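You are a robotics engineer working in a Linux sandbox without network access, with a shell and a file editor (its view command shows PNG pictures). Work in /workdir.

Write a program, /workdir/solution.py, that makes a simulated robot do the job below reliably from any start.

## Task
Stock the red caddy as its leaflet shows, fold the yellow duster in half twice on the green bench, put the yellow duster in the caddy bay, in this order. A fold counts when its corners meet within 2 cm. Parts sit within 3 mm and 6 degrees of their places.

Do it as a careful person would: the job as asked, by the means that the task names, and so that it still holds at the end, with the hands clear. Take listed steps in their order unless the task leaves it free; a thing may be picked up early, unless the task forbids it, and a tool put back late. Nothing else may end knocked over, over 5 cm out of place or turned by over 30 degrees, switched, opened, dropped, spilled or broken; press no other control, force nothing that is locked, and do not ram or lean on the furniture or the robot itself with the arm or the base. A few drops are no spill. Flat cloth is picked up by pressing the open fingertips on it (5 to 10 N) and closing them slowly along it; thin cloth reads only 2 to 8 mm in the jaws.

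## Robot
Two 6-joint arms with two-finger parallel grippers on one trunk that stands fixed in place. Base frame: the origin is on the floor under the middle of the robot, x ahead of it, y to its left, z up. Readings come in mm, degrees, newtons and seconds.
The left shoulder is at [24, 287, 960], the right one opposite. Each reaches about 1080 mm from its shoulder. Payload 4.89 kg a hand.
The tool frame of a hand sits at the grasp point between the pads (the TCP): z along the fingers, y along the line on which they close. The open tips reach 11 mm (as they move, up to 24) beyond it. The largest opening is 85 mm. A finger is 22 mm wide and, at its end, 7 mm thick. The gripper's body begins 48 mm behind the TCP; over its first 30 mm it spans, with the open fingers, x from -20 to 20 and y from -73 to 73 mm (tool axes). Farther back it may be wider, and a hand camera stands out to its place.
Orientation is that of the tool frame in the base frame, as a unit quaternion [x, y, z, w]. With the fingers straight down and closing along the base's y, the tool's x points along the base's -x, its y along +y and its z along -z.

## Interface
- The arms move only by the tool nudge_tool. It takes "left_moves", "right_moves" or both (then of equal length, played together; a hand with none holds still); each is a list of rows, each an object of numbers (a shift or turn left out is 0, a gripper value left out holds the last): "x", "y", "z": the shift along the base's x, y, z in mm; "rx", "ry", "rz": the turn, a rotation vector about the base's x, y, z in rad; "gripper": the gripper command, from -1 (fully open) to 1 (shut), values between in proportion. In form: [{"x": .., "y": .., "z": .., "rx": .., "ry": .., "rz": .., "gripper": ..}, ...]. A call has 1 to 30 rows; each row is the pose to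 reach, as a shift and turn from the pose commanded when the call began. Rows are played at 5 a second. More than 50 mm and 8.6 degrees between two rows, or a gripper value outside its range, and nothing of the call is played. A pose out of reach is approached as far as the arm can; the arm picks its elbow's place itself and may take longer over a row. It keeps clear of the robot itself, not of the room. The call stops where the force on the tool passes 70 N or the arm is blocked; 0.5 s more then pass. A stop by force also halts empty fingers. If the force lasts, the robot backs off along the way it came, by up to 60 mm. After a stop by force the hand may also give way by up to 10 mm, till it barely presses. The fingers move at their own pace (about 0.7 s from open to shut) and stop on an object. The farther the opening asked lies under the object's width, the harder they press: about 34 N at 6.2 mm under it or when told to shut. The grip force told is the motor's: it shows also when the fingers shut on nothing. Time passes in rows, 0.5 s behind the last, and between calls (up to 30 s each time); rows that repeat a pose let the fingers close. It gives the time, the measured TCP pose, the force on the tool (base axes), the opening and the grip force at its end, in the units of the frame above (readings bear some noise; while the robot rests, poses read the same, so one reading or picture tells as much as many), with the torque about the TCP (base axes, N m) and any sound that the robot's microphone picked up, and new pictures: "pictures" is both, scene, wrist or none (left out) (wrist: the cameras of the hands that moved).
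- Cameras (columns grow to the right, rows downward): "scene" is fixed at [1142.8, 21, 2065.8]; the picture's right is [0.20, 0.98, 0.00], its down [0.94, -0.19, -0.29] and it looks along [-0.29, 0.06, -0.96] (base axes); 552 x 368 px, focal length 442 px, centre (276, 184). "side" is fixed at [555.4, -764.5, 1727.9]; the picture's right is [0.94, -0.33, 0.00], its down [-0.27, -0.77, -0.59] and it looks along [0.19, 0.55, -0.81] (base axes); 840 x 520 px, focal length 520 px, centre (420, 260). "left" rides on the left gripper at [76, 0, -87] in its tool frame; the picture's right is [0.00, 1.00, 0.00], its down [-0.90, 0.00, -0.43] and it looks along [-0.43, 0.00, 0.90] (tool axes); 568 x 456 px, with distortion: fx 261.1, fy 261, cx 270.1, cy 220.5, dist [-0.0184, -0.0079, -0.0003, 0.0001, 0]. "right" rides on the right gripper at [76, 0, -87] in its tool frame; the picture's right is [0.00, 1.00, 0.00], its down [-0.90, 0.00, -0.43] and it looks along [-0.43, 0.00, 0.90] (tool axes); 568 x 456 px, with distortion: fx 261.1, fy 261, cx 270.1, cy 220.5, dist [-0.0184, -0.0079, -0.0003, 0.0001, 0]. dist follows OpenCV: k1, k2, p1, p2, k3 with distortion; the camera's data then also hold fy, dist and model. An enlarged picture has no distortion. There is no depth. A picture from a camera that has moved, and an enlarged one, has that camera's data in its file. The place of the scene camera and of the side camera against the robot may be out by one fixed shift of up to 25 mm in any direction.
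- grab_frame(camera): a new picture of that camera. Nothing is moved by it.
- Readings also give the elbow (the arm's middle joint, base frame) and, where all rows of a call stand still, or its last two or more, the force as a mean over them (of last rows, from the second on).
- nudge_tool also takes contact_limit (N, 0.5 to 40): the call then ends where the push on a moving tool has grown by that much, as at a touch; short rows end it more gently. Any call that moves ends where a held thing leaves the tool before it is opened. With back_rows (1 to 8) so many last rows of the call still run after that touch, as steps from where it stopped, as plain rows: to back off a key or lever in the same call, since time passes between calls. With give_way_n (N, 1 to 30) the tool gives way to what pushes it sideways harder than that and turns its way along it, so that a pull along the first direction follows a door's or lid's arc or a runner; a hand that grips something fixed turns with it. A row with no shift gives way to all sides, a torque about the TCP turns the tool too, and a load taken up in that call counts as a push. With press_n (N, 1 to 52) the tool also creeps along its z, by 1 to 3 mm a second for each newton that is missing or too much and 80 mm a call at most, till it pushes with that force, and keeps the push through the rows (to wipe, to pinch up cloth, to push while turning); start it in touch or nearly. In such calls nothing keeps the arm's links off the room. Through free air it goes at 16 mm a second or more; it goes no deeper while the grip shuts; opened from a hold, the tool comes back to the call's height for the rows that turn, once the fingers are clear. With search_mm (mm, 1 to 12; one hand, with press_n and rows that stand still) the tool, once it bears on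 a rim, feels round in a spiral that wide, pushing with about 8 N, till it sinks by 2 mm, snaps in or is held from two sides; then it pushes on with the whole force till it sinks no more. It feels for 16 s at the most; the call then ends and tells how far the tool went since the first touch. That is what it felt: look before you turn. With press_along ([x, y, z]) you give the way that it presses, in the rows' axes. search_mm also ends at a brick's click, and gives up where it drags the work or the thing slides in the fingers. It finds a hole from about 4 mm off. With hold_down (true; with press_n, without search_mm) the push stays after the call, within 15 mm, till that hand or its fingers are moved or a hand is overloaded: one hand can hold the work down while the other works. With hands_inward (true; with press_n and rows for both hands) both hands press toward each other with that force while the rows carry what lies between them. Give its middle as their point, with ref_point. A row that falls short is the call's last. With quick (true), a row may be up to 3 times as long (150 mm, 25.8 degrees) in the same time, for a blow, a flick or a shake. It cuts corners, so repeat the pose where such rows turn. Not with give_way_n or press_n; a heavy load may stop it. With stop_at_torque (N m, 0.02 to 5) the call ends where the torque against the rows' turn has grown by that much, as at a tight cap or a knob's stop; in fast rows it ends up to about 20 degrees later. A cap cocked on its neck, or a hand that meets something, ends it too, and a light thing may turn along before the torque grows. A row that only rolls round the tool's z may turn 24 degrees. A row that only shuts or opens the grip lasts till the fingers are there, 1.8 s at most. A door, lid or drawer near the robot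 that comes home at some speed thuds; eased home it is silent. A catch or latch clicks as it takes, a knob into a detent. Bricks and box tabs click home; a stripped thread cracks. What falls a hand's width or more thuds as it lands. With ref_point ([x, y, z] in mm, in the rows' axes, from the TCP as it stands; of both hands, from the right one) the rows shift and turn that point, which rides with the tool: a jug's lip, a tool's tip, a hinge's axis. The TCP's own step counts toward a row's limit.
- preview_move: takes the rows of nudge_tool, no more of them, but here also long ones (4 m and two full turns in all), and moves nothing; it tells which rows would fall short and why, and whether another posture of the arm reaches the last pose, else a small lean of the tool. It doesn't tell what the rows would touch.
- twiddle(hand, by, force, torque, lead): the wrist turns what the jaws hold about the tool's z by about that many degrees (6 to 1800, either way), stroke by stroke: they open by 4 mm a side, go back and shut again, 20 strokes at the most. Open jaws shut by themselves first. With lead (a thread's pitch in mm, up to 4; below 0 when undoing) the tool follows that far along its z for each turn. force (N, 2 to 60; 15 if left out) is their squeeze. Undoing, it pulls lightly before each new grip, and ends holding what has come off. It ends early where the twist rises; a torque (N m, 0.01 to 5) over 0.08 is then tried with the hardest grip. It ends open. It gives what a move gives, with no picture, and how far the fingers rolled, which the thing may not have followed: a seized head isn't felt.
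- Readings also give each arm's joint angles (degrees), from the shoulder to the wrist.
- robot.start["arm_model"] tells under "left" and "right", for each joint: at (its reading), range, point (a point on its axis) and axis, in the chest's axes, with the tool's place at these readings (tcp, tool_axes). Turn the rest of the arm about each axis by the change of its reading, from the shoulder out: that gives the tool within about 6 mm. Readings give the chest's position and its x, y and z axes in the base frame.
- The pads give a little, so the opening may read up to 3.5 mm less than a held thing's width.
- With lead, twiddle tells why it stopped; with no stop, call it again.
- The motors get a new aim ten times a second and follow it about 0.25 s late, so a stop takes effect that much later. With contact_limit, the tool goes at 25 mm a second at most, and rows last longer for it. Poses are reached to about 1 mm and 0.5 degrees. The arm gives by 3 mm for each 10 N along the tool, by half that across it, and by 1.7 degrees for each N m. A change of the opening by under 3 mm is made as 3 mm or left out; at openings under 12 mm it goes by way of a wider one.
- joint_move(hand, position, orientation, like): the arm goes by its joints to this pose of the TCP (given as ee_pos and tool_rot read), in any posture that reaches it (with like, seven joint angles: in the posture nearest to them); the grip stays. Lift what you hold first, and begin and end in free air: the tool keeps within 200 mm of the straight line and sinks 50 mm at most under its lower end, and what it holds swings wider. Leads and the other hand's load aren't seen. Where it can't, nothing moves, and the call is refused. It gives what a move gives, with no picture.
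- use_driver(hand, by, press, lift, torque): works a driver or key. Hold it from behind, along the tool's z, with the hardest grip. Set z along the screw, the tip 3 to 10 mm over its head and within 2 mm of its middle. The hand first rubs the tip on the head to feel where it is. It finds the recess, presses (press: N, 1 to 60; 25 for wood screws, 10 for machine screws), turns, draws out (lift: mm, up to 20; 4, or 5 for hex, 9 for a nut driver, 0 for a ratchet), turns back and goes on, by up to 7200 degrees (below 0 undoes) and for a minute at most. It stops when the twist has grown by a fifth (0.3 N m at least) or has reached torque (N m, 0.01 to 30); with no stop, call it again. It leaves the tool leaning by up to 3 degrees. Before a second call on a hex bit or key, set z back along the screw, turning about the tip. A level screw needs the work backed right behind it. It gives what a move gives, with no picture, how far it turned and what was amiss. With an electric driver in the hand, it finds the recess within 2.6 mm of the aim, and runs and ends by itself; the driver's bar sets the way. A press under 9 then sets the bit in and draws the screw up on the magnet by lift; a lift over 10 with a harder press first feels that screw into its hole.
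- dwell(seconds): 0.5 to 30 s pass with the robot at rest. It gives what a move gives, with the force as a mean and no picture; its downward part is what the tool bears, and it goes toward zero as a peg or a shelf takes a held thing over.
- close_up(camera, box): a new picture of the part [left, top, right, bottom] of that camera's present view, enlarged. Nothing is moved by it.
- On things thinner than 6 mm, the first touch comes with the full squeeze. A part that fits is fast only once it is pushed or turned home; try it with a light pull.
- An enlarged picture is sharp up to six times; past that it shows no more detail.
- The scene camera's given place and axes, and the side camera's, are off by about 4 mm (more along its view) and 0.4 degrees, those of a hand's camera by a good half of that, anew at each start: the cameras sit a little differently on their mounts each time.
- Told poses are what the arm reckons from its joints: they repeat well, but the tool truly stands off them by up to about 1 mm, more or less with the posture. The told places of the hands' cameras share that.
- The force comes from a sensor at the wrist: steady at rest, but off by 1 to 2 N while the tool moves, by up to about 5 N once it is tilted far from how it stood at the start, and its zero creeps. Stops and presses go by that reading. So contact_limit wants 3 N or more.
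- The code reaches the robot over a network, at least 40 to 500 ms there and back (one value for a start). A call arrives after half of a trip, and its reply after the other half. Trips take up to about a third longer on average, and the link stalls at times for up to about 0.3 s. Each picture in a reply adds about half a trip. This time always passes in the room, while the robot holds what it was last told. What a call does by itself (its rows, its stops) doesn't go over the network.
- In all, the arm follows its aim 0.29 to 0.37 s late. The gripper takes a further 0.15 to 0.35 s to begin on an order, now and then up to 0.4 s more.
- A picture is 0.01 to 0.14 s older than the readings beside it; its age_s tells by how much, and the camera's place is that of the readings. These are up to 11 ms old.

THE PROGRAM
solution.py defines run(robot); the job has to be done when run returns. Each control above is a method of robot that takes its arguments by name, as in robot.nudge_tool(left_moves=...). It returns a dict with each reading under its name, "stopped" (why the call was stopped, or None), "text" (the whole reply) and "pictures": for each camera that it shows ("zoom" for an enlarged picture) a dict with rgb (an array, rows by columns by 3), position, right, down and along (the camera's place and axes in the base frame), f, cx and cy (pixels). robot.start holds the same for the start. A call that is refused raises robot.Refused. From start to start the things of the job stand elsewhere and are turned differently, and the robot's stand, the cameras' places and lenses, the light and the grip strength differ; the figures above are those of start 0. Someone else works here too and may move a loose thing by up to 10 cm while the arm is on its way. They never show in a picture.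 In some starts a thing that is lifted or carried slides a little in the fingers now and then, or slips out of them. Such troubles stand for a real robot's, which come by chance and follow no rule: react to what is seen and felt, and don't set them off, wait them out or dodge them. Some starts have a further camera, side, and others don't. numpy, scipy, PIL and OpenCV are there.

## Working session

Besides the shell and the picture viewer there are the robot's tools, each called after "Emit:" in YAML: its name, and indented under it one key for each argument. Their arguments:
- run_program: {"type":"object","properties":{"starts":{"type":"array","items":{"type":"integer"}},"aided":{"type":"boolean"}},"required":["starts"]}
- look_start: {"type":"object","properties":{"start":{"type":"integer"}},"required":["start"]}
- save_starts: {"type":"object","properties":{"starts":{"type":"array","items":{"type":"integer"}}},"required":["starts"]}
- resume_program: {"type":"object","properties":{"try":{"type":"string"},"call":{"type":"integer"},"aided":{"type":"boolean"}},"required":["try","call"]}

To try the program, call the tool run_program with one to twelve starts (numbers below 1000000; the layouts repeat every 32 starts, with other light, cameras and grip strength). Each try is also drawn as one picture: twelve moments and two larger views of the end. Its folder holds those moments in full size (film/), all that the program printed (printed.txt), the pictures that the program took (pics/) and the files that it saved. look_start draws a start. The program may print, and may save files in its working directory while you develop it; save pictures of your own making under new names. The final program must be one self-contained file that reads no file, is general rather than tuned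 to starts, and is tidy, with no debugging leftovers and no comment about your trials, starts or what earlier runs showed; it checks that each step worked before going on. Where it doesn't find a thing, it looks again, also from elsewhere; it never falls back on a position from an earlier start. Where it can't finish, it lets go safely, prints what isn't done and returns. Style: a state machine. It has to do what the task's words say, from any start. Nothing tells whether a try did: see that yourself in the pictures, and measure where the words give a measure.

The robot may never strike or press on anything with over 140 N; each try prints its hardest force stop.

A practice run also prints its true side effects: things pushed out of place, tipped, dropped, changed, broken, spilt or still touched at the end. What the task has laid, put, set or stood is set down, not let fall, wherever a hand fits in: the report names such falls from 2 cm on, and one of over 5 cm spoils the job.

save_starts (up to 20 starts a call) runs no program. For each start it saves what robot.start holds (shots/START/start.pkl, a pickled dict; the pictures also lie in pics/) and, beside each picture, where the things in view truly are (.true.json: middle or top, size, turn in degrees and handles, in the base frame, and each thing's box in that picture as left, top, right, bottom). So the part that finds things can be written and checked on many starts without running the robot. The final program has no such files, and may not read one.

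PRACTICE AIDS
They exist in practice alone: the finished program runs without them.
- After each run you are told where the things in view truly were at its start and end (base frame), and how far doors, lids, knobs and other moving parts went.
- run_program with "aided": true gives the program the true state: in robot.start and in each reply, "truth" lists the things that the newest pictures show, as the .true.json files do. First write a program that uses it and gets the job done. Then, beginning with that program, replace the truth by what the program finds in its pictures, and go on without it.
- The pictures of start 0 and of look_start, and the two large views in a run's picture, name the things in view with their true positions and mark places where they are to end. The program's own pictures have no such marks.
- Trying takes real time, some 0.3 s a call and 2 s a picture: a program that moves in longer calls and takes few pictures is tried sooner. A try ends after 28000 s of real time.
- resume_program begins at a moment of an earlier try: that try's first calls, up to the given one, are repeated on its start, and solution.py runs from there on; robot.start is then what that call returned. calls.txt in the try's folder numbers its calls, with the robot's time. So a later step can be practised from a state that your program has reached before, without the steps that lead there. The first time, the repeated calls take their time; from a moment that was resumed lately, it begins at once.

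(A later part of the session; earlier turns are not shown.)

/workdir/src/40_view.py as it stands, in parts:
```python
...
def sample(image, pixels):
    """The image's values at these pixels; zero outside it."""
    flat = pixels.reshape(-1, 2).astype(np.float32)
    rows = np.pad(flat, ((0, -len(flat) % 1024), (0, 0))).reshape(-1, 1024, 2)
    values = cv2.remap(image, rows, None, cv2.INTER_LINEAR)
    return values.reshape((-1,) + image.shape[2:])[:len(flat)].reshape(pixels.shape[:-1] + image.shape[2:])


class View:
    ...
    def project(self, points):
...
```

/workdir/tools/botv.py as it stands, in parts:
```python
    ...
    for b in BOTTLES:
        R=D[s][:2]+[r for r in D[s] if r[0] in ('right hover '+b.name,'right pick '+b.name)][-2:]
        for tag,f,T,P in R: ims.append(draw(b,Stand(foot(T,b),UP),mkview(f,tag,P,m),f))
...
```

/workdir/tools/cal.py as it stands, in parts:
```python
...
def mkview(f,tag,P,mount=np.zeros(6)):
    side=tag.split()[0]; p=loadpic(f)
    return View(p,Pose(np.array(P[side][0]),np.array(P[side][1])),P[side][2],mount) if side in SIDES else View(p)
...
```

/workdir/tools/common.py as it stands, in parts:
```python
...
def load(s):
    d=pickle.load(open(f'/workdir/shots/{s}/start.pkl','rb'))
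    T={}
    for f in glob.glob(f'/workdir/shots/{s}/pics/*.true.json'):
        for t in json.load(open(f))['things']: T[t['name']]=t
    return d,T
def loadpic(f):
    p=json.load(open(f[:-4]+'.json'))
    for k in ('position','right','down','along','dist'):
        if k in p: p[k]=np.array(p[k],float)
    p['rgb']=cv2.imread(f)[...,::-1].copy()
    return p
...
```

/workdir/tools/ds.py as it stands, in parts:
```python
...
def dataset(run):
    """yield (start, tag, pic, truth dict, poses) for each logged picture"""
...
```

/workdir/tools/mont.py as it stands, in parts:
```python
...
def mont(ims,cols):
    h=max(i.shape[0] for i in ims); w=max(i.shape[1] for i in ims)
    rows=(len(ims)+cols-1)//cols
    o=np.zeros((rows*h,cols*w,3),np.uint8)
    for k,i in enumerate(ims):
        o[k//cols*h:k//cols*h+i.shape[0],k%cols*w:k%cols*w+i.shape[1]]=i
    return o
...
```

```bash
cd /workdir && cat src/45_bottles.py exp/a4.py
```

```text
# ---------------------------------------------------------------- finding the bottles

def band_colour(bottle, height):
    return next(colour for _, top, colour in bottle.bands if height <= top)


def outline(bottle, feet, axes, eye):
    """For many stands at once, pieces of the bottle's outline: points, normals, lengths, colour."""
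    offset = eye - feet
    along = (offset * axes).sum(axis=1, keepdims=True)
    out = offset - along * axes + 1e-6
    away = np.linalg.norm(out, axis=1, keepdims=True)
    frame = np.stack([out / away, np.cross(axes, out / away), axes], axis=1)
    sight = np.hypot(away, along)
    profile = np.array([(0, 0), *bottle.profile, (0, bottle_height(bottle))], float)
    faces = unit(np.diff(profile, axis=0)[:, ::-1] * [1, -1])

    def placed(radial, axial, angles):
        local = np.broadcast_arrays(radial * np.cos(angles), radial * np.sin(angles), axial)
        return np.stack(local, axis=-1) @ frame

    for (radius, height), below, over in zip(profile[1:], faces, faces[1:]):
        if below[0] * over[1] - below[1] * over[0] > 0:
            angles = np.radians(np.arange(9.0, 360.0, 18.0))[None]
            lower, upper = (face[0] * (away * np.cos(angles) - radius) + face[1] * (along - height)
                            for face in (below, over))
            normal = unit(np.abs(upper)[..., None] * below + np.abs(lower)[..., None] * over)
            length = 0.314 * radius * np.sqrt(1 - (away / sight * np.sin(angles)) ** 2) * (lower * upper < 0)
            yield (feet[:, None] + placed(radius, height, angles), placed(normal[..., 0], normal[..., 1], angles),
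                   length, band_colour(bottle, height))
    for (r0, h0), (r1, h1), face in zip(profile, profile[1:], faces):
        if h1 - h0 > 4:
            count = int((h1 - h0) / 7) + 1
            shares = np.repeat((np.arange(count) + 0.5) / count, 2)[None]
            cosine = (r0 - face[1] * (along - h0) / face[0]) / away
            angles = np.arccos(cosine.clip(-1, 1)) * np.tile([1, -1], count)
            length = (h1 - h0) / count * away / sight * (np.abs(cosine) < 1) * np.ones_like(shares)
            yield (feet[:, None] + placed(r0 + shares * (r1 - r0), h0 + shares * (h1 - h0), angles),
                   placed(face[0], face[1], angles), length, band_colour(bottle, h1))


def match(bottle, feet, axes, views, slack):
    """How well each stand fits the views, 0 to 1: the right colour inside an edge, all around."""
    total, length = 0.0, 0.0
    for view in views:
        width = max(slack, 1.1 * np.linalg.norm(view.eye - feet.mean(axis=0)) / view.focal[0])
        for points, normals, lengths, colour in outline(bottle, feet, axes, view.eye):
            inner, outer, deep = (view.project(points + step * normals) for step in (-width, width, -width - 1.5))
            inside, outside = sample(view.rgb, inner), sample(view.rgb, outer)
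            step = np.linalg.norm(inside - outside, axis=2) / (np.linalg.norm(inside + outside, axis=2) + 40)
            own = sample(view.likeness[colour], deep)
            fit = own * (1 - 0.6 * sample(view.likeness[colour], outer)) * step / (step + 0.07)
            lengths = lengths * sample(view.free, inner) * sample(view.free, outer)
            total, length = total + (fit * lengths).sum(axis=1), length + lengths.sum(axis=1)
    return total / np.maximum(length, 3.5 * bottle_radius(bottle) * len(views) ** 0.5)


def refine(bottle, stand, views, shifts, turns=(), rounds=(5.0, 3.0, 1.8, 1.0, 0.6, 0.35, 0.2)):
    """The best stand near this one, shifted along and turned about the given axes, and its match."""
    half = bottle_height(bottle) / 2
    basis = np.array([(*shift, 0, 0, 0) for shift in shifts] + [(0, 0, 0, *(axis / half)) for axis in turns])
    count = 20 * len(basis) ** 2
    chance = np.random.default_rng(0)
    centre, axis = stand.foot + half * stand.axis, stand.axis
    for spread in rounds:
        moves = np.vstack([np.zeros(6), spread * chance.normal(size=(count, len(basis))) @ basis])
        centres, axes = centre + moves[:, :3], unit(axis + np.cross(moves[:, 3:], axis))
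        best = np.argsort(-match(bottle, centres - half * axes, axes, views, 0.8 * spread))[:len(basis) + 1]
        centre, axis = centres[best].mean(axis=0), unit(axes[best].mean(axis=0))
    stand = Stand(centre - half * axis, axis)
    return stand, float(match(bottle, stand.foot[None], axis[None], views, 1.2)[0])


def best_places(bottle, centres, axes, views, count):
    """The stands that match best among these, no two of them alike."""
    feet = centres - bottle_height(bottle) / 2 * axes
    scores = np.concatenate([match(bottle, feet[k:k + 2000], axes[k:k + 2000], views, 4.0)
                             for k in range(0, len(feet), 2000)])
    chosen = []
    for _ in range(count):
        k = scores.argmax()
        chosen.append(Stand(feet[k], axes[k]))
        scores[(np.linalg.norm(centres - centres[k], axis=1) < 14) & (axes @ axes[k] > 0.85)] = -1
    return chosen


def coloured(bottle, views, centres, most):
    """The indices of the places that look most like the bottle."""
    colours = {colour for _, _, colour in bottle.bands}
    spots = centres[:, None] + 0.5 * bottle_radius(bottle) * np.vstack([np.eye(3), -np.eye(3)])
    looks = sum(mean_colour(views, colour, spots) for colour in colours - {"red"}).mean(axis=1)
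    return np.argsort(-looks)[:min(most, max((looks > 0.15).sum(), 1))]


def find_standing(bottle, views, caddy, places):
    """The bottle standing upright at one of the places or near it, and its match."""
    half = bottle_height(bottle) / 2
    centres = np.column_stack([places[:, :2], caddy.ground(places) + half])
    centres = centres[coloured(bottle, views, centres, 5000)]
    stands = best_places(bottle, centres, np.tile(UP, (len(centres), 1)), views, 3)
    return max((refine(bottle, stand, views, np.eye(3)[:2]) for stand in stands), key=lambda found: found[1])


def find_fallen(bottle, views, caddy, places):
    """The bottle lying or leaning at one of the places or near it, and its match."""
    half, radius = bottle_height(bottle) / 2, bottle.profile[0][0]
    centres, axes = [], []
    for tilt in (25, 50, 70, 90):
        sin, cos = np.sin(np.radians(tilt)), np.cos(np.radians(tilt))
        spots = np.column_stack([places[:, :2], np.full(len(places), BENCH_Z + 3 + half * cos + radius * sin)])
        if tilt < 90:
            spots = spots[caddy.covers(spots, half)]
        if len(spots):
            spots = spots[coloured(bottle, views, spots, 250)]
            for heading in range(0, 360, 18):
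                centres.append(spots)
                axes.append(np.tile(sin * toward(heading) + cos * UP, (len(spots), 1)))
    stands = best_places(bottle, np.vstack(centres), np.vstack(axes), views, 5)
    return max((refine(bottle, stand, views, np.eye(3), across(stand.axis), (5.0, 4.0, 3.0, 2.0, 1.3, 0.8, 0.5, 0.3))
                for stand in stands), key=lambda found: found[1])


def around(point, radius, step=5.0):
    """Places on the bench around a point."""
    offsets = np.arange(-radius, radius + 0.1, step)
    places = grid(offsets, offsets, [0.0])
    return above(point, 0.0) + places[np.linalg.norm(places, axis=1) <= radius]
np.set_printoptions(precision=1, suppress=True, linewidth=200)
import json
PARK={'left':Pose(np.array([480,520,1050.]),tool_axes(toward(180),0)),'right':Pose(np.array([440,-560,1050.]),tool_axes(toward(180),0))}
def run(robot):
    rig=Rig(robot); T={}; log=[]
    def see(r,tag):
        for t in r.get('truth') or []: T[t['name']]=t
        log.append(dict(tag=tag,truth=r.get('truth'),pose={s:[rig.pose(s).pos.tolist(),rig.pose(s).rot.tolist(),rig.opening(s)] for s in SIDES}))
        json.dump(log,open('log.json','w'))
        return r
    def look(side,tag): return see(robot.grab_frame(camera=side),side+' '+tag)['pictures'][side]
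    see(robot.start,'start')
    cad=Caddy(*T['caddy bay']['top'][:2],0); edge=T['green bench']['top'][0]-340
    cur=['left']
    def use(s):
        if cur[0]!=s: rig.travel({cur[0]:PARK[cur[0]]},900); cur[0]=s
    use('right')
    for loc,hd in (([-70,-20,400],-80),([-70,20,400],100),([60,0,270],45)):
        rot=tool_axes(toward(hd),25.5); p=Pose(cad.to_base(loc)-rot@CAMERA_ON_TOOL,rot)
        a=posture('right',p); st=None
        try: rig.travel({'right':p},900,opening=85)
        except Setback as e: st=e
        if st or not reachable('right',p): print('view',hd,a[:3],st)
        look('right','survey')
    for b in BOTTLES:
      try:
        st={k:Stand(np.array(T[k.name]['centre'])-UP*bottle_height(k)/2,UP) for k in BOTTLES}
        room=Room(cad,{k:v for k,v in st.items() if k!=b},edge)
        p=plan_move(room,b,st[b],cad.seat(b),['right']) or plan_move(room,b,st[b],cad.seat(b))
        if not p: print('noplan',b.name); continue
        s=p.side; w=2*bottle_radius(b); use(s)
        rig.travel({s:shifted(p.pick,UP*(bottle_height(b)+40-p.grasp.height))},860,opening=w+PICK_SLACK); look(s,'hover '+b.name)
        now=np.array(T[b.name]['centre'])-UP*bottle_height(b)/2
        if span(now,st[b].foot)>2:
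            print('MOVED',b.name,now-st[b].foot); st[b]=Stand(now,UP)
            p=plan_move(room,b,st[b],cad.seat(b),[s])
            rig.travel({s:shifted(p.pick,UP*(bottle_height(b)+40-p.grasp.height))},860,opening=w+PICK_SLACK); look(s,'hover '+b.name)
        rig.reach({s:[p.pick]},pace=20); rig.settle(s,p.pick); look(s,'pick '+b.name)
        rig.grip([s],[w+8,w+2,w-3,0,0,0]); look(s,'grasp '+b.name)
        inhand=lambda:(np.array(T[b.name]['centre'])-rig.pose(s).pos)@rig.pose(s).rot
        h0=inhand(); w0=rig.opening(s)
        if span(T[b.name]['centre'],st[b].foot)>2: print('MOVED2',b.name,T[b.name]['centre']-st[b].foot)
        held=Stand((st[b].foot-p.pick.pos)@p.pick.rot,UP@p.pick.rot)
        route=carry_route(room,s,b,held,p.pick,p.place)
        stop=rig.move({s:route},pace=30,rest=1); look(s,'over '+b.name); d=inhand()-h0
        if stop or np.abs(d).max()>1.8 or T[b.name]['tilt']>1: print(b.name[:5],s,tuple(p.grasp),'SLID',stop and stop[:60],d,'tilt',T[b.name]['tilt'],'w',w0,rig.opening(s),rig.reading[s+'_grip_force'],T[b.name]['centre'])
        if stop:
            look('scene','lost'); robot.dwell(seconds=1); look(s,'lost '+b.name); print('  later',T[b.name]['centre'],T[b.name]['tilt'],rig.opening(s))
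            if rig.opening(s)>5: rig.move({s:[shifted(rig.pose(s),-UP*(T[b.name]['foot_top_z'][0]-738))]},pace=4,contact_limit=5)
            rig.grip([s],[w+10]*4); rig.move({s:[shifted(rig.pose(s),UP*90)]},pace=20); look(s,'dropped '+b.name); print('  dropped',T[b.name]['centre'],T[b.name]['tilt']); continue
        stop=rig.move({s:[shifted(p.place,-3*UP)]},pace=4,contact_limit=6); d=inhand()
        rig.grip([s],[w+RELEASE_SLACK]*3)
        rig.reach({s:[shifted(p.place,UP*(bottle_height(b)+40-p.grasp.height))]},pace=25); look(s,'after '+b.name)
        e=T[b.name]['centre']-cad.seat(b)-UP*bottle_height(b)/2
        if np.abs(e).max()>2 or T[b.name]['tilt']>2: print('  end',b.name,e,T[b.name]['tilt'],stop)
      except Setback as e: print('setback',b.name,e); return
    rig.travel({s:PARK[s]},900); look('scene','end'); print('force',max(rig.reading[h+'_grip_force'] for h in SIDES))
```

```bash
cd /workdir && cat exp/clib.py exp/c8.py exp/c10.py; cat mk
```

```text
np.set_printoptions(precision=1, suppress=True, linewidth=200)
A=np.array
def prj(p,X):
    d=np.asarray(X,float)-p['position']
    z=d@p['along']; x=d@p['right']/z; y=d@p['down']/z
    return np.stack([p['cx']+p['f']*x,p['cy']+p['f']*y],-1)
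class X:
    def __init__(s,robot):
        s.r=robot; s.rig=Rig(robot); s.T={}; s.cams={}; s.look('scene')
        s.cad=Caddy(*s.T['caddy bay']['top'][:2],0); s.edge=s.T['green bench']['top'][0]-340
    def see(s,r):
        for t in r.get('truth') or []: s.T[t['name']]=t
        return r
    def look(s,c):
        s.cams[c]=s.see(s.r.grab_frame(camera=c))['pictures'][c]; return s.cams[c]
    def zoom(s,cam,P,half):
        p=s.cams[cam] if cam in ('scene','side') and cam in s.cams else s.look(cam)
        c=prj(p,P); H,W=p['rgb'].shape[:2]; hw=half*p['f']/np.linalg.norm(A(P)-p['position']); hh=hw*H/W
        c=np.clip(c,[hw,hh],[W-hw,H-hh])
        return s.see(s.r.close_up(camera=cam,box=[int(c[0]-hw),int(c[1]-hh),int(c[0]+hw),int(c[1]+hh)]))['pictures']['zoom']
    def cor(s,tag='',cam='left'):
        if cam: s.look(cam)
        t=s.T['yellow duster']; c=A(t['own_corners'])
        D=lambda i,j: round(float(np.linalg.norm(c[i]-c[j])))
        if tag: print(tag,' '.join('%d,%d,%d'%(p[0],p[1],p[2]-740) for p in c),'top',int(t['top_z']-740),'|',D(0,3),D(1,2),'|',D(0,1),D(2,3),D(0,2),D(1,3),'w',s.rig.opening('left'),s.rig.opening('right'))
        return c
    def pinch(s,P,R,w,n=7,rows=10):
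        rig=s.rig
        rig.travel({h:Pose(above(P[h],60),R[h]) for h in P},790,opening=w)
        rig.reach({h:[Pose(above(P[h],33),R[h])] for h in P})
        rig.grip(list(P),[w]*5,press_n=n)
        print('  touch',[(rig.pose(h).pos,rig.force(h)[2]) for h in P])
        st=rig.grip(list(P),list(np.linspace(w,0,rows))+[0,0],press_n=n)
        print('  pinched',[(rig.opening(h),rig.reading[h+'_grip_force']) for h in P],st)
    def pair(s,M,hd,z,W,lean=0,inward=0):
        u=toward(hd); o={}
        for h,g in (('left',1),('right',-1)):
            R=turn(left_of(u),lean)@tool_axes(g*left_of(u),-inward)
            o[h]=Pose(above(A(M[:2])+g*W/2*left_of(u)[:2],z)-24*R[:,2],R)
        return o
    def go(s,ps,**k):
        for p in ps:
            for h in p:
                a=posture(h,p[h])
                if a.stretch>811 or abs(a.roll)>173: print('   !!',h,p[h].pos,int(a.stretch),int(a.roll))
        st=s.rig.move({h:[p[h] for p in ps] for h in ps[0]},**k)
        if st: print('   stop',st)
def leaned(side,tip,rot):
    axis=left_of(level(tip-SHOULDER[side]))
    for lean in range(0,46,2):
        R=turn(axis,-lean)@rot; p=Pose(tip-24*R[:,2],R)
        if posture(side,p).stretch<800: break
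    return p
def armgap(p):
    S=[np.vstack([np.linspace(a,b,15) for a,b in posture(h,p[h]).links]) for h in SIDES]
    return np.linalg.norm(S[0][:,None]-S[1],axis=2).min()
def pair(M,hd,z,W,lean=0):
    v=left_of(toward(hd))
    return {h:leaned(h,above(M+g*W/2*v,z),turn(v,lean)@tool_axes(g*v,-9 if W<200 else 0)) for h,g in (('left',1),('right',-1))}
def path(keys,n=3):
    out=[pair(*keys[0])]
    for a,b in zip(keys,keys[1:]):
        for k in range(1,n+1): out.append(pair(*[x+(y-x)*k/n for x,y in zip(a,b)]))
    g=min(map(armgap,out))
    if g<110: print('   armgap',g)
    return out

def pinch(x,P,R,w,n=7):
    rig=x.rig; tip=lambda h,z:Pose(above(P[h],z)-22*R[h][:,2],R[h])
    if any(span(rig.pose(h).pos,P[h])>60 for h in P): rig.travel({h:tip(h,120) for h in P},860,opening=w)
    rig.reach({h:[tip(h,40),tip(h,18)] for h in P},opening=w)
    rig.grip(list(P),[w]*7,press_n=n,press_along=[0,0,-1])
    rig.grip(list(P),list(np.linspace(w,0,10))+[0,0],press_n=n,press_along=[0,0,-1])

def fold1(x,V,off):
    rig=x.rig; c=x.cor('',None); ins=13; a=16; W=268
    u=level(c[3]+c[2]-c[0]-c[1]); v=left_of(u); hd=heading_of(u)
    P={'left':c[0]+level(c[3]-c[0])*a-v*ins,'right':c[1]+level(c[2]-c[1])*a+v*ins}
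    y0=max(x.cad.origin[1]+185,80); H=-84; O=A([x.edge+off+148,y0+150,0])
    pinch(x,P,{'left':tool_axes(v,0),'right':tool_axes(-v,0)},42)
    M=(P['left']+P['right'])/2; u=toward(H); K=V.get('K',132)
    x.go([pair(M,hd,25,span(P['left'],P['right'])),pair(M,hd,50,W)],pace=12)
    x.go(path([(M,hd,50,W),(M+toward(hd)*60,hd,290,W),(O,H,290,W)],4),pace=25,rest=4)
    x.go(path([(O,H,290,W),(O+u*15,H,258,W),(O+u*K,H,272-K,W)]),pace=15); c=x.cor(''); T=(c[2]+c[3])/2; H=heading_of(left_of(c[2]-c[3])); u=toward(H)
    x.go(path([(T+u*p,H,z,W) for p,z in ((125,120),(88,98),(V['e']+18,52))],1),pace=14); c=x.cor(''); T=(c[2]+c[3])/2
    x.go([pair(T+u*V['e'],H,V['h'],W)],pace=10); pass
    rig.grip(SIDES,[10,20,30,40,40])
    rig.move({s:[shifted(rig.pose(s),UP*60)] for s in SIDES},pace=20)
    x.go([pair(T,H,150,W)],opening=70); c=x.cor('fold1'); x.look('right'); return c

def slide(x,N,hd,wid,V):
    rig=x.rig; u=toward(hd); d=V['over']+12; P=N+u*d; G=A([x.edge-V['over']+d,P[1],0]); W=wid-2*V.get('sin',25); L=-30
    rig.travel(pair(P,hd,70,W,L),810,opening=0); x.go([pair(P,hd,14,W,L)])
    rig.grip(SIDES,[0]*6,press_n=V.get('n',4),press_along=[0,0,-1]); z=np.mean([(rig.pose(s).pos+24*rig.pose(s).rot[:,2])[2] for s in SIDES])-740
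    x.go([pair(G,0,z,W,L)],pace=6,rest=1,press_n=V.get('n',4),press_along=[0,0,-1])
    x.go([pair(G,0,40,W,L)],pace=20); c=x.cor('slid','right'); return c,A([x.edge,P[1],0])
def faces(x,E,W,V):
    rig=x.rig; L=-60
    x.go(path([(E-[20,0,0],0,50,W,-35),(E-[55,0,0],0,45,W,L),(E-[55,0,0],0,3,W,L)],1),opening=56)
    x.go([pair(E-[6,0,0],0,3,W,L)],pace=20,rest=1)
    rig.grip(SIDES,[45,35,25,15,5,0,0,0]); x.cor('faces'); return L
def letgo(x,M,z,W,L):
    x.rig.grip(SIDES,[12,12,12])
    x.go([pair(M-[35,0,0],0,z+6,W,L)],pace=8); x.go([pair(M-[35,0,0],0,150,W,-10)],opening=70)
MODE='C'
def run(robot):
    x=X(robot); rig=x.rig; c=x.cor('',None); V=dict(over=28,n=4); dep=22; wid=146; W=wid-32; u=toward(0); hang=296-dep
    E=A([x.edge,(c[1][1]+c[2][1])/2-wid/2,0]); L=faces(x,E,W,V); c=x.cor(''); held=(c[1]+c[2])/2-(E-u*6)
    aim=lambda c:(c[0]+c[3])/2-[0,held[1],0]
    if MODE=='A':
        x.go(path([(E-u*6,0,3,W,L),(E-u*25,0,60,W,-45),(E-u*75,0,110,W,-25),(E-u*20,0,150,W,-10)]),pace=15); T=aim(x.cor('drawn'))
        x.go(path([(T-u*p,0,z,W,l) for p,z,l in ((150,145,-5),(95,115,0),(50,62,5))],1),pace=14); T=aim(x.cor('near'))
        x.go([pair(T-u*14,0,20,W,12)],pace=10); x.cor('over'); rig.grip(SIDES,[12,20,30,30])
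        x.go([pair(T+u*5,0,24,W,10)],pace=8); x.go([pair(T,0,150,W,-10)],opening=70); c=x.cor('fold2'); x.look('right')
        N=c.mean(axis=0)-[140,wid/2,0]
    else:
        O=E+u*50
        if MODE=='B':
            x.go(path([(E-u*6,0,3,W,L),(E-u*6,0,60,W,-45),(E+u*40,0,hang+20,W,-20),(E-u*20,0,hang+20,W,-20)]),pace=20,rest=4)
            x.go(path([(E-u*20,0,hang+20,W,-20),(E+u*20,0,hang+3,W,-20),(E+u*100,0,hang-25,W,-20),(O+u*150,0,hang-140,W,-15)]),pace=15)
        else:
            x.go(path([(E-u*6,0,3,W,L),(E-u*25,0,60,W,-45),(E-u*60,0,hang-40,W,-20),(E-u*110,0,hang-50,W,-10),(E-u*70,0,hang-130,W,-20)]),pace=20,rest=3); x.cor('hang')
            x.go(path([(E-u*70,0,hang-130,W,-20),(E+u*170,0,hang-140,W,-15)]),pace=15)
        T=aim(x.cor('laid'))
        x.go(path([(T+u*p,0,z,W,l) for p,z,l in ((122,128,-10),(80,102,-25),(45,55,-35))],1),pace=14); T=aim(x.cor(''))
        x.go([pair(T+u*(dep+3),0,17,W,-45)],pace=10); letgo(x,T+u*dep,17,W,-45); c=x.cor('fold2'); x.look('right')
        N=c.mean(axis=0)-[0,wid/2,0]
    c,E=slide(x,N,0,wid,V); L=faces(x,E,W,V); hang=146-dep; B=x.cad.origin+[0,45,0]
    x.go(path([(E-u*6,0,3,W,L),(E-u*6,0,60,W,-45),(E+u*30,0,hang+130,W,-30),(B+u*10,0,hang+130,W,-30),(B+u*80,0,hang+20,W,-25)]),pace=20,rest=3); x.cor('hang')
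    x.go(path([(B+u*80,0,hang+20,W,-25),(B+u*40,0,hang-15,W,-25),(B-u*25,0,55,W,-35),(B-u*55,0,24,W,-40)]),pace=12)
    x.rig.grip(SIDES,[12,12,12])
    x.go([pair(B-u*75,0,42,W,-40)],pace=8); x.go([pair(B-u*75,0,170,W,-20)],opening=70); x.cor('stowed'); x.look('right')
MODE='two'
def run(robot):
    x=X(robot); rig=x.rig; c=x.cor('in',None); V=dict(over=28,n=4); dep=22; wid=146; W=wid-32; u=toward(0)
    C=c.mean(axis=0)-[72,wid/2,0]; hang=146-dep; B=x.cad.origin+[0,45,0]
    ang=lambda c,P:(round(heading_of(c.mean(axis=0)-P)),round(span(c.mean(axis=0),P)))
    if MODE=='one8':
        n=8; w=80; at=lambda P,hd,z:Pose(above(P,z+tip_reach(w)),tool_axes(toward(hd),0))
        rig.travel({'right':Pose(A([520,-250,950.]),tool_axes(toward(-120),0))},860)
        C=C+[5,5,0]
        rig.travel({'left':at(C,135,80)},820,opening=w); rig.reach({'left':[at(C,135,16)]})
        rig.grip(['left'],[w]*7,press_n=n); z=rig.pose('left').pos[2]-740-tip_reach(w); print(z,rig.force('left'),rig.reading['left_wrist_torque'],ang(x.cor(''),C))
        for h in (165,195,225):
            rig.move({'left':[at(C,h,z)]},pace=8,rest=1,press_n=n); z=rig.pose('left').pos[2]-740-tip_reach(w); print(z,rig.force('left'),rig.reading['left_wrist_torque'],ang(x.cor(''),C))
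        G=A([x.edge-28+78,C[1],0])
        rig.move({'left':[at(G,225,z)]},pace=8,rest=1,press_n=n)
        rig.move({'left':[at(G,225,100)]},pace=20); c=x.cor('twisted','left'); print(ang(c,G))
    else:
        n=4; w=108; L=-10; C=C+[5,5,0]; tipz=lambda:np.mean([(rig.pose(s).pos+24*rig.pose(s).rot[:,2])[2] for s in SIDES])-740
        x.go(path([(C,-20,100,w,L),(C,-45,70,w,L)]),opening=0); x.go([pair(C,-45,16,w,L)])
        rig.grip(SIDES,[0]*7,press_n=n,press_along=[0,0,-1]); z=tipz(); print(z,ang(x.cor(''),C))
        for h in (-15,15,45):
            x.go(path([(C,h-30,z,w,L),(C,h,z,w,L)])[1:],pace=7,rest=1,press_n=n,press_along=[0,0,-1]); z=tipz(); print(z,rig.force('left'),rig.force('right'),ang(x.cor(''),C))
        G=A([x.edge-28+78,C[1],0])
        x.go([pair(G,45,z,w,L)],pace=7,rest=1,press_n=n,press_along=[0,0,-1]); x.go([pair(G,45,70,w,L)],pace=20); c=x.cor('twisted','left'); print(ang(c,G))
    E=A([x.edge,c[:,1].mean()-wid/2,0]); rig.travel(pair(E,0,100,W,-30),840)
    L=faces(x,E,W,V); l=-40
    x.go(path([(E-u*6,0,3,W,L),(E-u*6,0,60,W,-45),(E+u*30,0,hang+130,W,l),(B+u*10,0,hang+130,W,l),(B+u*65,0,hang+20,W,l)]),pace=20,rest=3); x.cor('hang')
    x.go(path([(B+u*65,0,hang+20,W,l),(B+u*40,0,hang-15,W,l),(B-u*20,0,55,W,l),(B-u*45,0,24,W,l)]),pace=12)
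    x.rig.grip(SIDES,[12,20,20])
    x.go([pair(B-u*72,0,44,W,l)],pace=8); x.go([pair(B-u*72,0,170,W,-20)],opening=70); x.cor('stowed'); x.look('right')
#!/bin/bash
cd /workdir; cat src/[1-8]*.py "$@" > solution.py
```

```bash
cd /workdir && ls exp tools runs shots; cat tools/common.py tools/S.py tools/ds.py tools/mont.py tools/last.sh tools/show.sh; cat tools/cal.py; for f in exp/c5.py exp/c6.py exp/c7.py exp/c9.py; do echo == $f; cat $f; done
```

```text
exp:
a1.py
a2.py
a3.py
a4.py
c1.py
c10.py
c2.py
c3.py
c4.py
c5.py
c6.py
c7.py
c8.py
c9.py
clib.py
e1.py
e2.py
e3.py
e4.py
e5.py
lib.py

runs:
004_start3
005_start3
006_start3
007_start7
008_start7
009_start7
010_start7
011_start0
012_start10
012_start19
012_start7
013_start19
014_start7
015_start7
016_start18
016_start20
016_start21
016_start3
016_start6
016_start7
017_start0
017_start14
017_start21
017_start3
017_start6
017_start7
018_start21
018_start3
018_start6
018_start7
019_start21
019_start3
019_start6
019_start7
020_start21
020_start3
020_start6
020_start7
021_start21
021_start3
021_start6
021_start7
022_start6
023_start6
024_start6
025_start6
026_start6
027_start6
028_start6
029_start0
029_start1
029_start10
029_start11
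029_start12
029_start2
029_start3
029_start4
029_start5
029_start6
029_start8
029_start9

shots:
0
1
10
11
12
13
14
15
16
17
18
19
2
20
21
3
4
5
6
7
8
9

tools:
S.py
bot.py
bot2.py
botv.py
cal.py
col.py
common.py
dims.py
ds.py
idx.py
last.sh
lay.py
mont.py
pl.py
r.py
show.sh
t1.py
tplan.py
import pickle, cv2, numpy as np, json, sys, glob, os
from mont import mont
def load(s):
    d=pickle.load(open(f'/workdir/shots/{s}/start.pkl','rb'))
    T={}
    for f in glob.glob(f'/workdir/shots/{s}/pics/*.true.json'):
        for t in json.load(open(f))['things']: T[t['name']]=t
    return d,T
def loadpic(f):
    p=json.load(open(f[:-4]+'.json'))
    for k in ('position','right','down','along','dist'):
        if k in p: p[k]=np.array(p[k],float)
    p['rgb']=cv2.imread(f)[...,::-1].copy()
    return p
def proj(p,X):
    d=np.asarray(X,float)-p['position']
    z=d@p['along']; x=d@p['right']/z; y=d@p['down']/z
    if 'dist' in p:
        k1,k2,p1,p2,k3=p['dist']; r2=x*x+y*y; g=1+k1*r2+k2*r2*r2+k3*r2**3
        x,y=x*g+2*p1*x*y+p2*(r2+2*x*x),y*g+p1*(r2+2*y*y)+2*p2*x*y
    return np.stack([p['cx']+p['f']*x,p['cy']+p.get('fy',p['f'])*y],-1)
def rect(p,x0,x1,y0,y1,z,s=1):
    xs=np.arange(x1,x0,-1/s); ys=np.arange(y1,y0,-1/s)
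    X=np.stack(np.broadcast_arrays(xs[:,None],ys[None,:],z),-1)
    uv=(proj(p,X)-0.5).astype(np.float32)
    return cv2.remap(p['rgb'],uv[...,0],uv[...,1],cv2.INTER_CUBIC)
import glob
exec(''.join(open(f).read() for f in sorted(glob.glob('/workdir/src/[1-8]*.py'))))
from common import *
def dataset(run):
    """yield (start, tag, pic, truth dict, poses) for each logged picture"""
    for d in sorted(glob.glob(f'/workdir/runs/{run}_start*'),key=lambda d:int(d.split('start')[-1])):
        if not os.path.exists(d+'/log.json'): continue
        L=json.load(open(d+'/log.json')); fs=[f for f in sorted(glob.glob(d+'/pics/*.png')) if not os.path.basename(f).startswith('000')]
        T={t['name']:t for t in L[0]['truth']}
        for l,f in zip(L[1:],fs):
            T=dict(T); T.update({t['name']:t for t in l['truth'] or []})
            yield int(d.split('start')[-1]),l['tag'],f,T,l['pose']
import cv2, numpy as np, sys
def mont(ims,cols):
    h=max(i.shape[0] for i in ims); w=max(i.shape[1] for i in ims)
    rows=(len(ims)+cols-1)//cols
    o=np.zeros((rows*h,cols*w,3),np.uint8)
    for k,i in enumerate(ims):
        o[k//cols*h:k//cols*h+i.shape[0],k%cols*w:k%cols*w+i.shape[1]]=i
    return o
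if __name__=='__main__':
    out,cols,scale=sys.argv[1],int(sys.argv[2]),float(sys.argv[3])
    ims=[]
    for f in sys.argv[4:]:
        i=cv2.imread(f); i=cv2.resize(i,None,fx=scale,fy=scale,interpolation=cv2.INTER_AREA if scale<1 else cv2.INTER_CUBIC)
        cv2.putText(i,f.split('/')[-1][:-4],(4,14),0,0.45,(0,0,255),1); ims.append(i)
    cv2.imwrite(out,mont(ims,cols))
#!/bin/bash
# last.sh cols scale pattern : the last picture matching pattern of each start of the newest run number
rm -f /tmp/a.png; cd /workdir; n=$(ls runs | tail -1 | cut -c1-3); f=""
for d in runs/${n}_*; do for p in "${@:3}"; do f="$f $(ls $d/pics/*$p.png | tail -1)"; done; done
python3 tools/mont.py /tmp/a.png $1 $2 $f; echo $f
#!/bin/bash
# show.sh cols scale glob...   (newest run)
rm -f /tmp/a.png; cd /workdir; d=$(ls -d runs/* | tail -1); c=$1; s=$2; shift; shift; f=""
for g in "$@"; do f="$f $(ls $d/pics/$g.png 2>/dev/null)"; done
python3 tools/mont.py /tmp/a.png $c $s $f; echo $d
from ds import *
from S import *
import time,collections
np.set_printoptions(precision=2,suppress=True,linewidth=200)
def mkview(f,tag,P,mount=np.zeros(6)):
    side=tag.split()[0]; p=loadpic(f)
    return View(p,Pose(np.array(P[side][0]),np.array(P[side][1])),P[side][2],mount) if side in SIDES else View(p)
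if __name__=='__main__':
  D=collections.defaultdict(list)
  for r in dataset('029'): D[r[0]].append(r[1:])
  out={}; R=collections.defaultdict(list)
  for s in D:
    t0=time.time()
    V=[mkview(f,tag,P) for tag,f,T,P in D[s][:3]]; T=D[s][0][2]; tr=np.array(T['red caddy']['centre'][:2])-[32.5,0]
    sc=View(loadpic(f'/workdir/runs/029_start{s}/pics/000_scene.png')); c0=search_caddy([sc]); t1=time.time()
    c1=search_caddy(V); t2=time.time()
    c,m,q=fit_caddy(V,c1,np.zeros(6),20.,2.5); out[s]=(c.place,m)
    print(s,c0 and c0.place-[*tr,0],c1.place-[*tr,0],c.place-[*tr,0],m,round(q,2),np.diff([t0,t1,t2,time.time()]))
    for k,v in enumerate(V):
        local,px,n,ch=caddy_edges(v,c,3.5)
        for L,p,nn,cc in zip(local,px,n,ch):
            if cc<6: continue
            hole=115<L[0]<170 and abs(L[1])<149
            if hole: b=min(BOTTLES,key=lambda b:abs(np.hypot(L[0]-HOLE_ROW,L[1]-b.hole)-b.hole_radius)); o=level(L-[HOLE_ROW,b.hole,0])
            else: o=toward(90) if abs(L[1])>149 else toward(0)
            q0=v.project(c.to_base(L)); ee=(p-q0)@nn/((v.project(c.to_base(L+o))-q0)@nn)
            if hole: R['hole '+b.name[:4]].append((ee,*o[:2],o@(c.to_local(v.eye)-L)/(v.eye[2]-766)))
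            else: R[(('u',L[0]) if o[0]>.5 else ('v',L[1],L[0]>106),L[2],k==2)].append(ee)
    if s==0:
        v=V[2]; im=cv2.resize(loadpic(D[s][2][1])['rgb'][...,::-1],None,fx=3,fy=3,interpolation=cv2.INTER_CUBIC)
        for p in (v.project(c.to_base(local))+.5)*3: cv2.circle(im,tuple(p.astype(int)),1,(255,255,0),-1)
        cv2.imwrite('/tmp/a.png',im[:900,100:1500])
  pickle.dump(out,open('/tmp/cal.pkl','wb'))
  for k,a in R.items():
    a=np.array(a)
    if a.ndim==1: print(str(k).replace('np.float64',''),len(a),np.percentile(a,[25,50,75]))
    else:
        sol=least_squares(lambda x:a[:,0]-x[0]-a[:,1:4]@x[1:],np.zeros(4),loss='cauchy',f_scale=.3); print(k,len(a),'dr,du,dv',sol.x,np.percentile(sol.fun,[25,75]),'near',np.median(a[a[:,3]>0,0]),'far',np.median(a[a[:,3]<0,0]))
== exp/c5.py
VAR={ (701,452):dict(f=2,w=44,n=3,land='over'), (687,395):dict(f=2,w=44,n=3,land='lean'), (671,399):dict(f=6,w=44,n=5,land='over'),
      (699,284):dict(f=6,w=50,n=3,land='lean')}
def run(robot):
    x=X(robot); rig=x.rig; c=x.cor('',None)
    V=VAR[min(VAR,key=lambda k:span(k,c[0]))]; print(V); ins=14; a=V['w']/2+V['f']
    u=level(c[3]+c[2]-c[0]-c[1]); v=left_of(u)
    P={'left':c[0]+level(c[3]-c[0])*a-v*ins,'right':c[1]+level(c[2]-c[1])*a+v*ins}
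    y0=max(x.cad.origin[1]+185,90); H=-55; O=A([x.edge+25,y0+116,0])+148*left_of(toward(H))
    c,H=fold(x,P,heading_of(u),266,O,H,a,V,lambda c,H:((c[2]+c[3])/2,heading_of(left_of(c[2]-c[3]))),0)
    u=toward(H); v=left_of(u); B=u*max(c[1]@u,c[2]@u)+v*max(c[1]@v,c[2]@v); wid=144-(B-c[2])@u; ins=16
    P={'left':B+v*a+u*ins,'right':B+v*a+u*(wid-ins)}; H2=-25; O=A([x.edge+60,y0+130,0])
    c,H=fold(x,P,H+90,wid-2*ins,O,H2,a,V,lambda c,H:((c[0]+c[3])/2-left_of(toward(H))*144/2,H),-8)
== exp/c6.py
VAR={ (701,452):dict(over=24,slide=1), (687,395):dict(over=24,slide=0), (671,399):dict(over=30,slide=1,K=125), (699,284):dict(over=24,slide=1,K=138,L=-70)}
def run(robot):
    x=X(robot); rig=x.rig; c=x.cor('',None)
    V=VAR[min(VAR,key=lambda k:span(k,c[0]))]; print(V); over=V['over']
    c=fold1(x,V,8 if V['slide'] else -over)
    hd=heading_of(c[0]+c[3]-c[1]-c[2]); wid=143; N=(c[1]+c[2])/2-left_of(toward(hd))*wid/2; E=A([x.edge,N[1],0]); W=wid-30
    if V['slide']: c,E=slide(x,N,hd,over)
    rig.travel(pair(E-[60,0,0],0,120,W,0),860)
    L=faces(x,E,W,V); u=toward(0); O=E+u*12; hang=296-over+4
    x.go(path([(E-u*4,0,3,W,L),(E-u*4,0,60,W,-50),(E+u*60,0,hang+20,W,-20),(O-u*20,0,hang+20,W,-20)]),pace=20,rest=4); x.cor('hang')
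    x.go(path([(O-u*20,0,hang+20,W,-20),(O-u*15,0,hang-10,W,-20),(O+u*35,0,hang-15,W,-20),(O+u*145,0,hang-135,W,-10)]),pace=15); c=x.cor('laid')
    T=(c[0]+c[3])/2-[0,wid/2,0]
    x.go(path([(T+u*p,0,z,W,l) for p,z,l in ((120,130,-10),(75,105,-25),(42,55,-40))],1),pace=14); c=x.cor('near'); T=(c[0]+c[3])/2-[0,wid/2,0]
    x.go([pair(T+u*(over-6),0,17,W,-55)],pace=10); x.cor('over')
    rig.grip(SIDES,[12,12,12])
    x.go([pair(T-u*20,0,19,W,-55)],pace=8); x.go([pair(T-u*30,0,150,W,0)],opening=70); x.cor('fold2'); x.look('right')
== exp/c7.py
VAR={ (701,452):dict(over=28,K=152,e=38,h=14), (687,395):dict(over=28,K=152,e=34,h=14,n=3), (671,399):dict(over=28,K=146,e=36,h=10,sin=18), (699,284):dict(over=28,K=158,e=36,h=18)}
def run(robot):
    x=X(robot); rig=x.rig; c=x.cor('',None)
    V=VAR[min(VAR,key=lambda k:span(k,c[0]))]; print(V); over=V['over']; dep=over-6
    c=fold1(x,V,10)
    hd=heading_of(c[0]+c[3]-c[1]-c[2]); wid=146; N=(c[1]+c[2])/2-left_of(toward(hd))*wid/2; W=wid-32
    c,E=slide(x,N,hd,wid,V)
    L=faces(x,E,W,V); u=toward(0); O=E+u*14; hang=296-dep
    held=(c[1]+c[2])/2-(E-u*6)
    x.go(path([(E-u*6,0,3,W,L),(E-u*6,0,60,W,-45),(E+u*60,0,hang+20,W,-20),(O-u*20,0,hang+20,W,-20)]),pace=20,rest=4); x.cor('hang')
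    x.go(path([(O-u*20,0,hang+20,W,-20),(O-u*15,0,hang-10,W,-20),(O+u*35,0,hang-15,W,-20),(O+u*150,0,hang-140,W,-10)]),pace=15); c=x.cor('laid')
    T=(c[0]+c[3])/2-[0,held[1],0]
    x.go(path([(T+u*p,0,z,W,l) for p,z,l in ((122,128,-10),(80,102,-25),(45,55,-35))],1),pace=14); c=x.cor(''); T=(c[0]+c[3])/2-[0,held[1],0]
    x.go([pair(T+u*(dep+3),0,17,W,-45)],pace=10); letgo(x,T+u*dep,17,W,-45); c=x.cor('fold2'); x.look('right')
    N=c.mean(axis=0)-[0,wid/2,0]
    c,E=slide(x,N,0,wid,V); L=faces(x,E,W,V); hang=146-dep; B=x.cad.origin+[0,45,0]
    x.go(path([(E-u*6,0,3,W,L),(E-u*6,0,60,W,-45),(E+u*30,0,hang+130,W,-30),(B+u*10,0,hang+130,W,-30),(B+u*62,0,hang+30,W,-25)]),pace=20,rest=3); x.cor('hang')
    x.go(path([(B+u*62,0,hang+30,W,-25),(B+u*55,0,hang-5,W,-25),(B-u*20,0,55,W,-35),(B-u*48,0,24,W,-40)]),pace=12)
    x.rig.grip(SIDES,[12,12,12])
    x.go([pair(B-u*70,0,40,W,-40)],pace=8); x.go([pair(B-u*70,0,170,W,-20)],opening=70); x.cor('stowed'); x.look('right')
== exp/c9.py
MODE='closed'
def run(robot):
    x=X(robot); rig=x.rig; c=x.cor('in',None); V=dict(over=28,n=4); dep=22; wid=146; W=wid-32; u=toward(0)
    C=c.mean(axis=0)-[72,wid/2,0]; hang=146-dep; B=x.cad.origin+[0,45,0]
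    if MODE=='twist':
        w=80; at=lambda P,hd,z:Pose(above(P,z+tip_reach(w)),tool_axes(toward(hd),0))
        rig.travel({'right':Pose(A([520,-250,950.]),tool_axes(toward(-120),0))},860)
        C=C+[5,10,0]
        rig.travel({'left':at(C,135,80)},820,opening=w); rig.reach({'left':[at(C,135,18)]})
        rig.grip(['left'],[w]*6,press_n=4); z=rig.pose('left').pos[2]-740-tip_reach(w)
        G=A([x.edge-28+83,C[1],0])
        rig.move({'left':[at(C,165,z),at(C,195,z),at(C,225,z),at(G,225,z)]},pace=8,rest=1,press_n=4)
        rig.move({'left':[at(G,225,100)]},pace=20); c=x.cor('twisted','left')
        E=A([x.edge,c[:,1].mean()-wid/2,0]); rig.travel(pair(E,0,100,W,-30),840)
    else: c,E=slide(x,C-[72,0,0],0,wid,V)
    L=faces(x,E,W,V); l=-40
    x.go(path([(E-u*6,0,3,W,L),(E-u*6,0,60,W,-45),(E+u*30,0,hang+130,W,l),(B+u*10,0,hang+130,W,l),(B+u*65,0,hang+20,W,l)]),pace=20,rest=3); x.cor('hang')
    x.go(path([(B+u*65,0,hang+20,W,l),(B+u*40,0,hang-15,W,l),(B-u*20,0,55,W,l),(B-u*45,0,24,W,l)]),pace=12)
    x.rig.grip(SIDES,[12,20,20] if MODE=='twist' else [18,26,26])
    x.go([pair(B-u*72,0,44,W,l)],pace=8); x.go([pair(B-u*72,0,170,W,-20)],opening=70); x.cor('stowed'); x.look('right')
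```

View /workdir/start0/pics/000_scene.png

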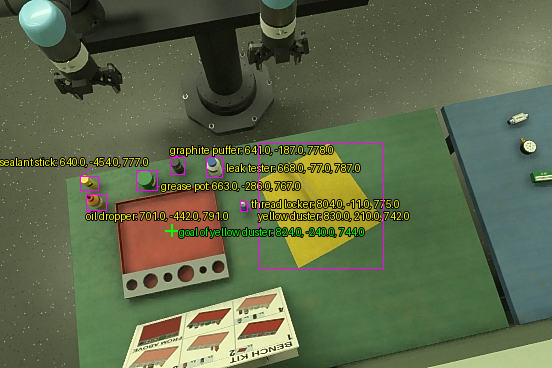

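View /workdir/start0/pics/000_side.png

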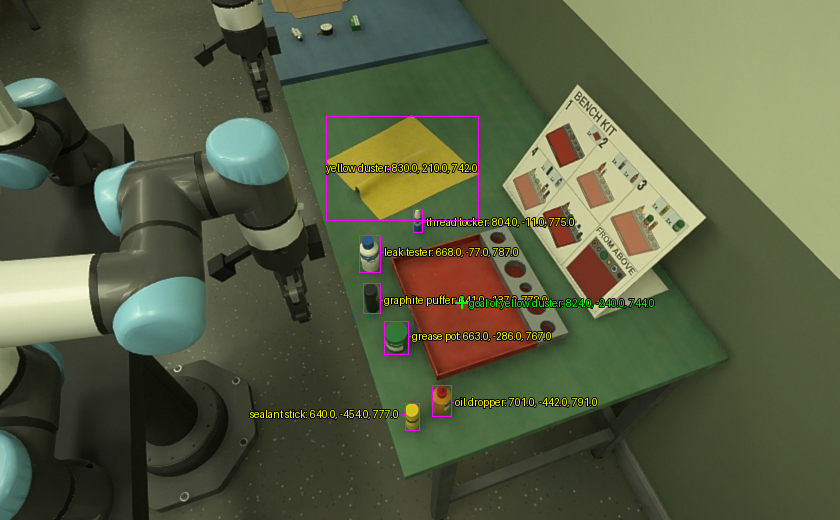

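```bash
cd /workdir/tools && cat lay.py; python3 - <<'E'
from common import *
np.set_printoptions(precision=0,suppress=True,linewidth=200)
for s in range(22):
    d,T=load(s)
    b=T['green bench']; t=T['yellow duster']
    if s==0: print(b); print(t); print({k:v for k,v in T.items() if 'leaf' in k or 'card' in k}); print(list(T))
    print(s,list(d['pictures']).count('side'),b['top'][:2],np.array(T['caddy bay']['top'][:2]),np.array(t['own_corners'])[:,:2].ravel(),int(t['top_z']-740), np.array(d['left_ee_pos']),np.array(d['right_ee_pos']))
E
```

```text
from common import *
from S import *
np.set_printoptions(precision=0, suppress=True, linewidth=200)
for s in range(22):
    d,T=load(s); c=np.array(T['yellow duster']['own_corners']); bay=np.array(T['caddy bay']['top']); e=T['green bench']['top'][0]-340
    near=[(b.name[:4],int(T[b.name]['centre'][0]),int(T[b.name]['centre'][1])) for b in BOTTLES if b.name in T and T[b.name]['centre'][1]>bay[1]+130]
    print(s,'edge',e,'cadleft',bay[1]+150,'c0',c[0,:2],'c1',c[1,:2],'hd',round(heading_of(c[2]+c[3]-c[0]-c[1])),near)
{'name': 'green bench', 'top': [946.0, 60.0, 740.0], 'size': [1180.0, 680.0], 'yaw': -90.0}
{'name': 'yellow duster', 'centre': [830.0, 210.0, 742.0], 'corners': [[727.0, 46.0, 741.0], [1013.0, 112.0, 741.0], [927.0, 395.0, 741.0], [649.0, 293.0, 741.0]], 'top_z': 770.0, 'own_corners': [[649.0, 293.0, 741.0], [727.0, 46.0, 741.0], [1013.0, 112.0, 741.0], [927.0, 395.0, 741.0]], 'lies_open': 0.94, 'box': [215, 212, 366, 351]}
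{}
['oil dropper', 'thread locker', 'grease pot', 'sealant stick', 'leak tester', 'graphite puffer', 'yellow duster', 'green bench', 'caddy bay']
0 1 [946.0, 60.0] [ 824. -240.] [ 649.  293.  727.   46. 1013.  112.  927.  395.] 30 [ 540.  150. 1081.] [ 511. -308. 1055.]
1 1 [946.0, 10.0] [ 824. -290.] [628. 260. 697.  11. 986.  66. 909. 352.] 30 [ 554.   84. 1056.] [ 566. -332. 1049.]
2 1 [996.0, 60.0] [ 874. -240.] [ 687.  328.  719.   71. 1013.   85.  978.  378.] 30 [ 567.  180. 1081.] [ 556. -341.  998.]
3 1 [946.0, 110.0] [ 824. -190.] [701. 452. 632. 202. 908. 101. 990. 386.] 30 [ 513.  225. 1078.] [ 635. -379.  986.]
4 1 [996.0, 110.0] [ 874. -190.] [ 742.  446.  676.  196.  954.   99. 1031.  384.] 30 [ 675.  291. 1002.] [ 548. -298. 1008.]
5 1 [946.0, 160.0] [ 823. -140.] [ 655.  407.  721.  157. 1011.  209.  937.  495.] 30 [ 567.  282. 1064.] [ 600. -290. 1065.]
6 1 [946.0, 110.0] [ 823. -190.] [687. 395. 678. 136. 970. 103. 983. 398.] 30 [616. 161. 983.] [ 586. -334.  997.]
7 1 [946.0, 110.0] [ 823. -190.] [671. 399. 690. 140. 984. 139. 964. 434.] 30 [648. 245. 985.] [ 503. -247. 1047.]
8 1 [946.0, 60.0] [ 824. -240.] [ 636.  289.  729.   47. 1011.  130.  907.  407.] 30 [ 556.  222. 1025.] [ 677. -389.  988.]
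9 1 [946.0, 110.0] [ 823. -190.] [ 704.  341.  713.   82. 1007.   69.  998.  365.] 30 [ 624.  195. 1005.] [ 548. -274.  985.]
10 1 [946.0, 210.0] [823. -90.] [620. 426. 708. 182. 992. 260. 893. 539.] 30 [ 544.  364. 1010.] [ 549. -114. 1068.]
11 1 [946.0, 110.0] [ 823. -190.] [627. 345. 696.  95. 985. 151. 908. 437.] 30 [708. 247. 992.] [ 731. -331.  982.]
12 1 [946.0, 110.0] [ 823. -190.] [652. 326. 673.  69. 966.  69. 945. 364.] 31 [ 522.  206. 1081.] [ 511. -230. 1084.]
13 1 [946.0, 110.0] [ 823. -190.] [630. 374. 684. 121. 975. 160. 916. 449.] 30 [ 498.  257. 1067.] [ 554. -278. 1082.]
14 1 [946.0, 10.0] [ 823. -290.] [636. 252. 675.  -4. 968.  18. 926. 310.] 30 [ 542.  141. 1074.] [ 541. -262. 1073.]
15 1 [946.0, 210.0] [823. -90.] [657. 470. 685. 213. 979. 221. 949. 516.] 30 [ 638.  260. 1059.] [ 543. -139.  994.]
16 1 [946.0, 160.0] [ 823. -140.] [618. 421. 694. 174. 981. 238. 896. 522.] 30 [ 516.  220. 1088.] [ 640. -291. 1082.]
17 1 [946.0, 160.0] [ 823. -140.] [616. 424. 628. 166. 922. 156. 911. 451.] 30 [ 607.  231. 1073.] [ 547. -245. 1007.]
18 1 [946.0, 110.0] [ 824. -190.] [652. 395. 676. 137. 970. 141. 945. 436.] 30 [ 528.  189. 1075.] [ 539. -310. 1064.]
19 1 [996.0, 160.0] [ 873. -140.] [ 702.  380.  783.  134. 1069.  204.  978.  486.] 30 [ 525.  196. 1040.] [ 520. -210. 1062.]
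20 1 [946.0, 160.0] [ 823. -140.] [ 696.  412.  728.  155. 1022.  168.  988.  461.] 30 [ 627.  205. 1062.] [ 555. -212. 1041.]
21 1 [946.0, 10.0] [ 824. -290.] [699. 284. 685.  26. 976. -13. 994. 282.] 30 [ 546.  129. 1051.] [ 572. -318. 1010.]
```

```bash
cd /workdir/tools && cat > edge.py <<'E'
from cal import *
D=collections.defaultdict(list)
for r in dataset('029'): D[r[0]].append(r[1:])
C=pickle.load(open('/tmp/cal.pkl','rb'))
ims=[]
for s in (0,2,6):
    for tag,f,T,P in [d for d in D[s] if d[0].startswith('right')][:3]+[d for d in D[s] if d[0].startswith('right hover')][:3]:
        v=mkview(f,tag,P,C[s][1]); e=T['green bench']['top'][0]-340
        xs=np.arange(e+30,e-50,-.25); ys=v.eye[1]+np.arange(30,-30,-.25)
        X=np.stack(np.broadcast_arrays(xs[:,None],ys[None,:],740.),-1)
        im=sample(loadpic(f)['rgb'],v.project(X))[...,::-1].copy()
        im[120,:20]=(0,0,255); im[160,:20]=(255,255,0)
        cv2.putText(im,'%d,%d'%(v.eye[0]-e,v.eye[2]-740),(4,14),0,0.45,(0,0,255),1); ims.append(im)
cv2.imwrite('/tmp/a.png',mont(ims,6))
E
python3 edge.py
```

```text
(no output)
```

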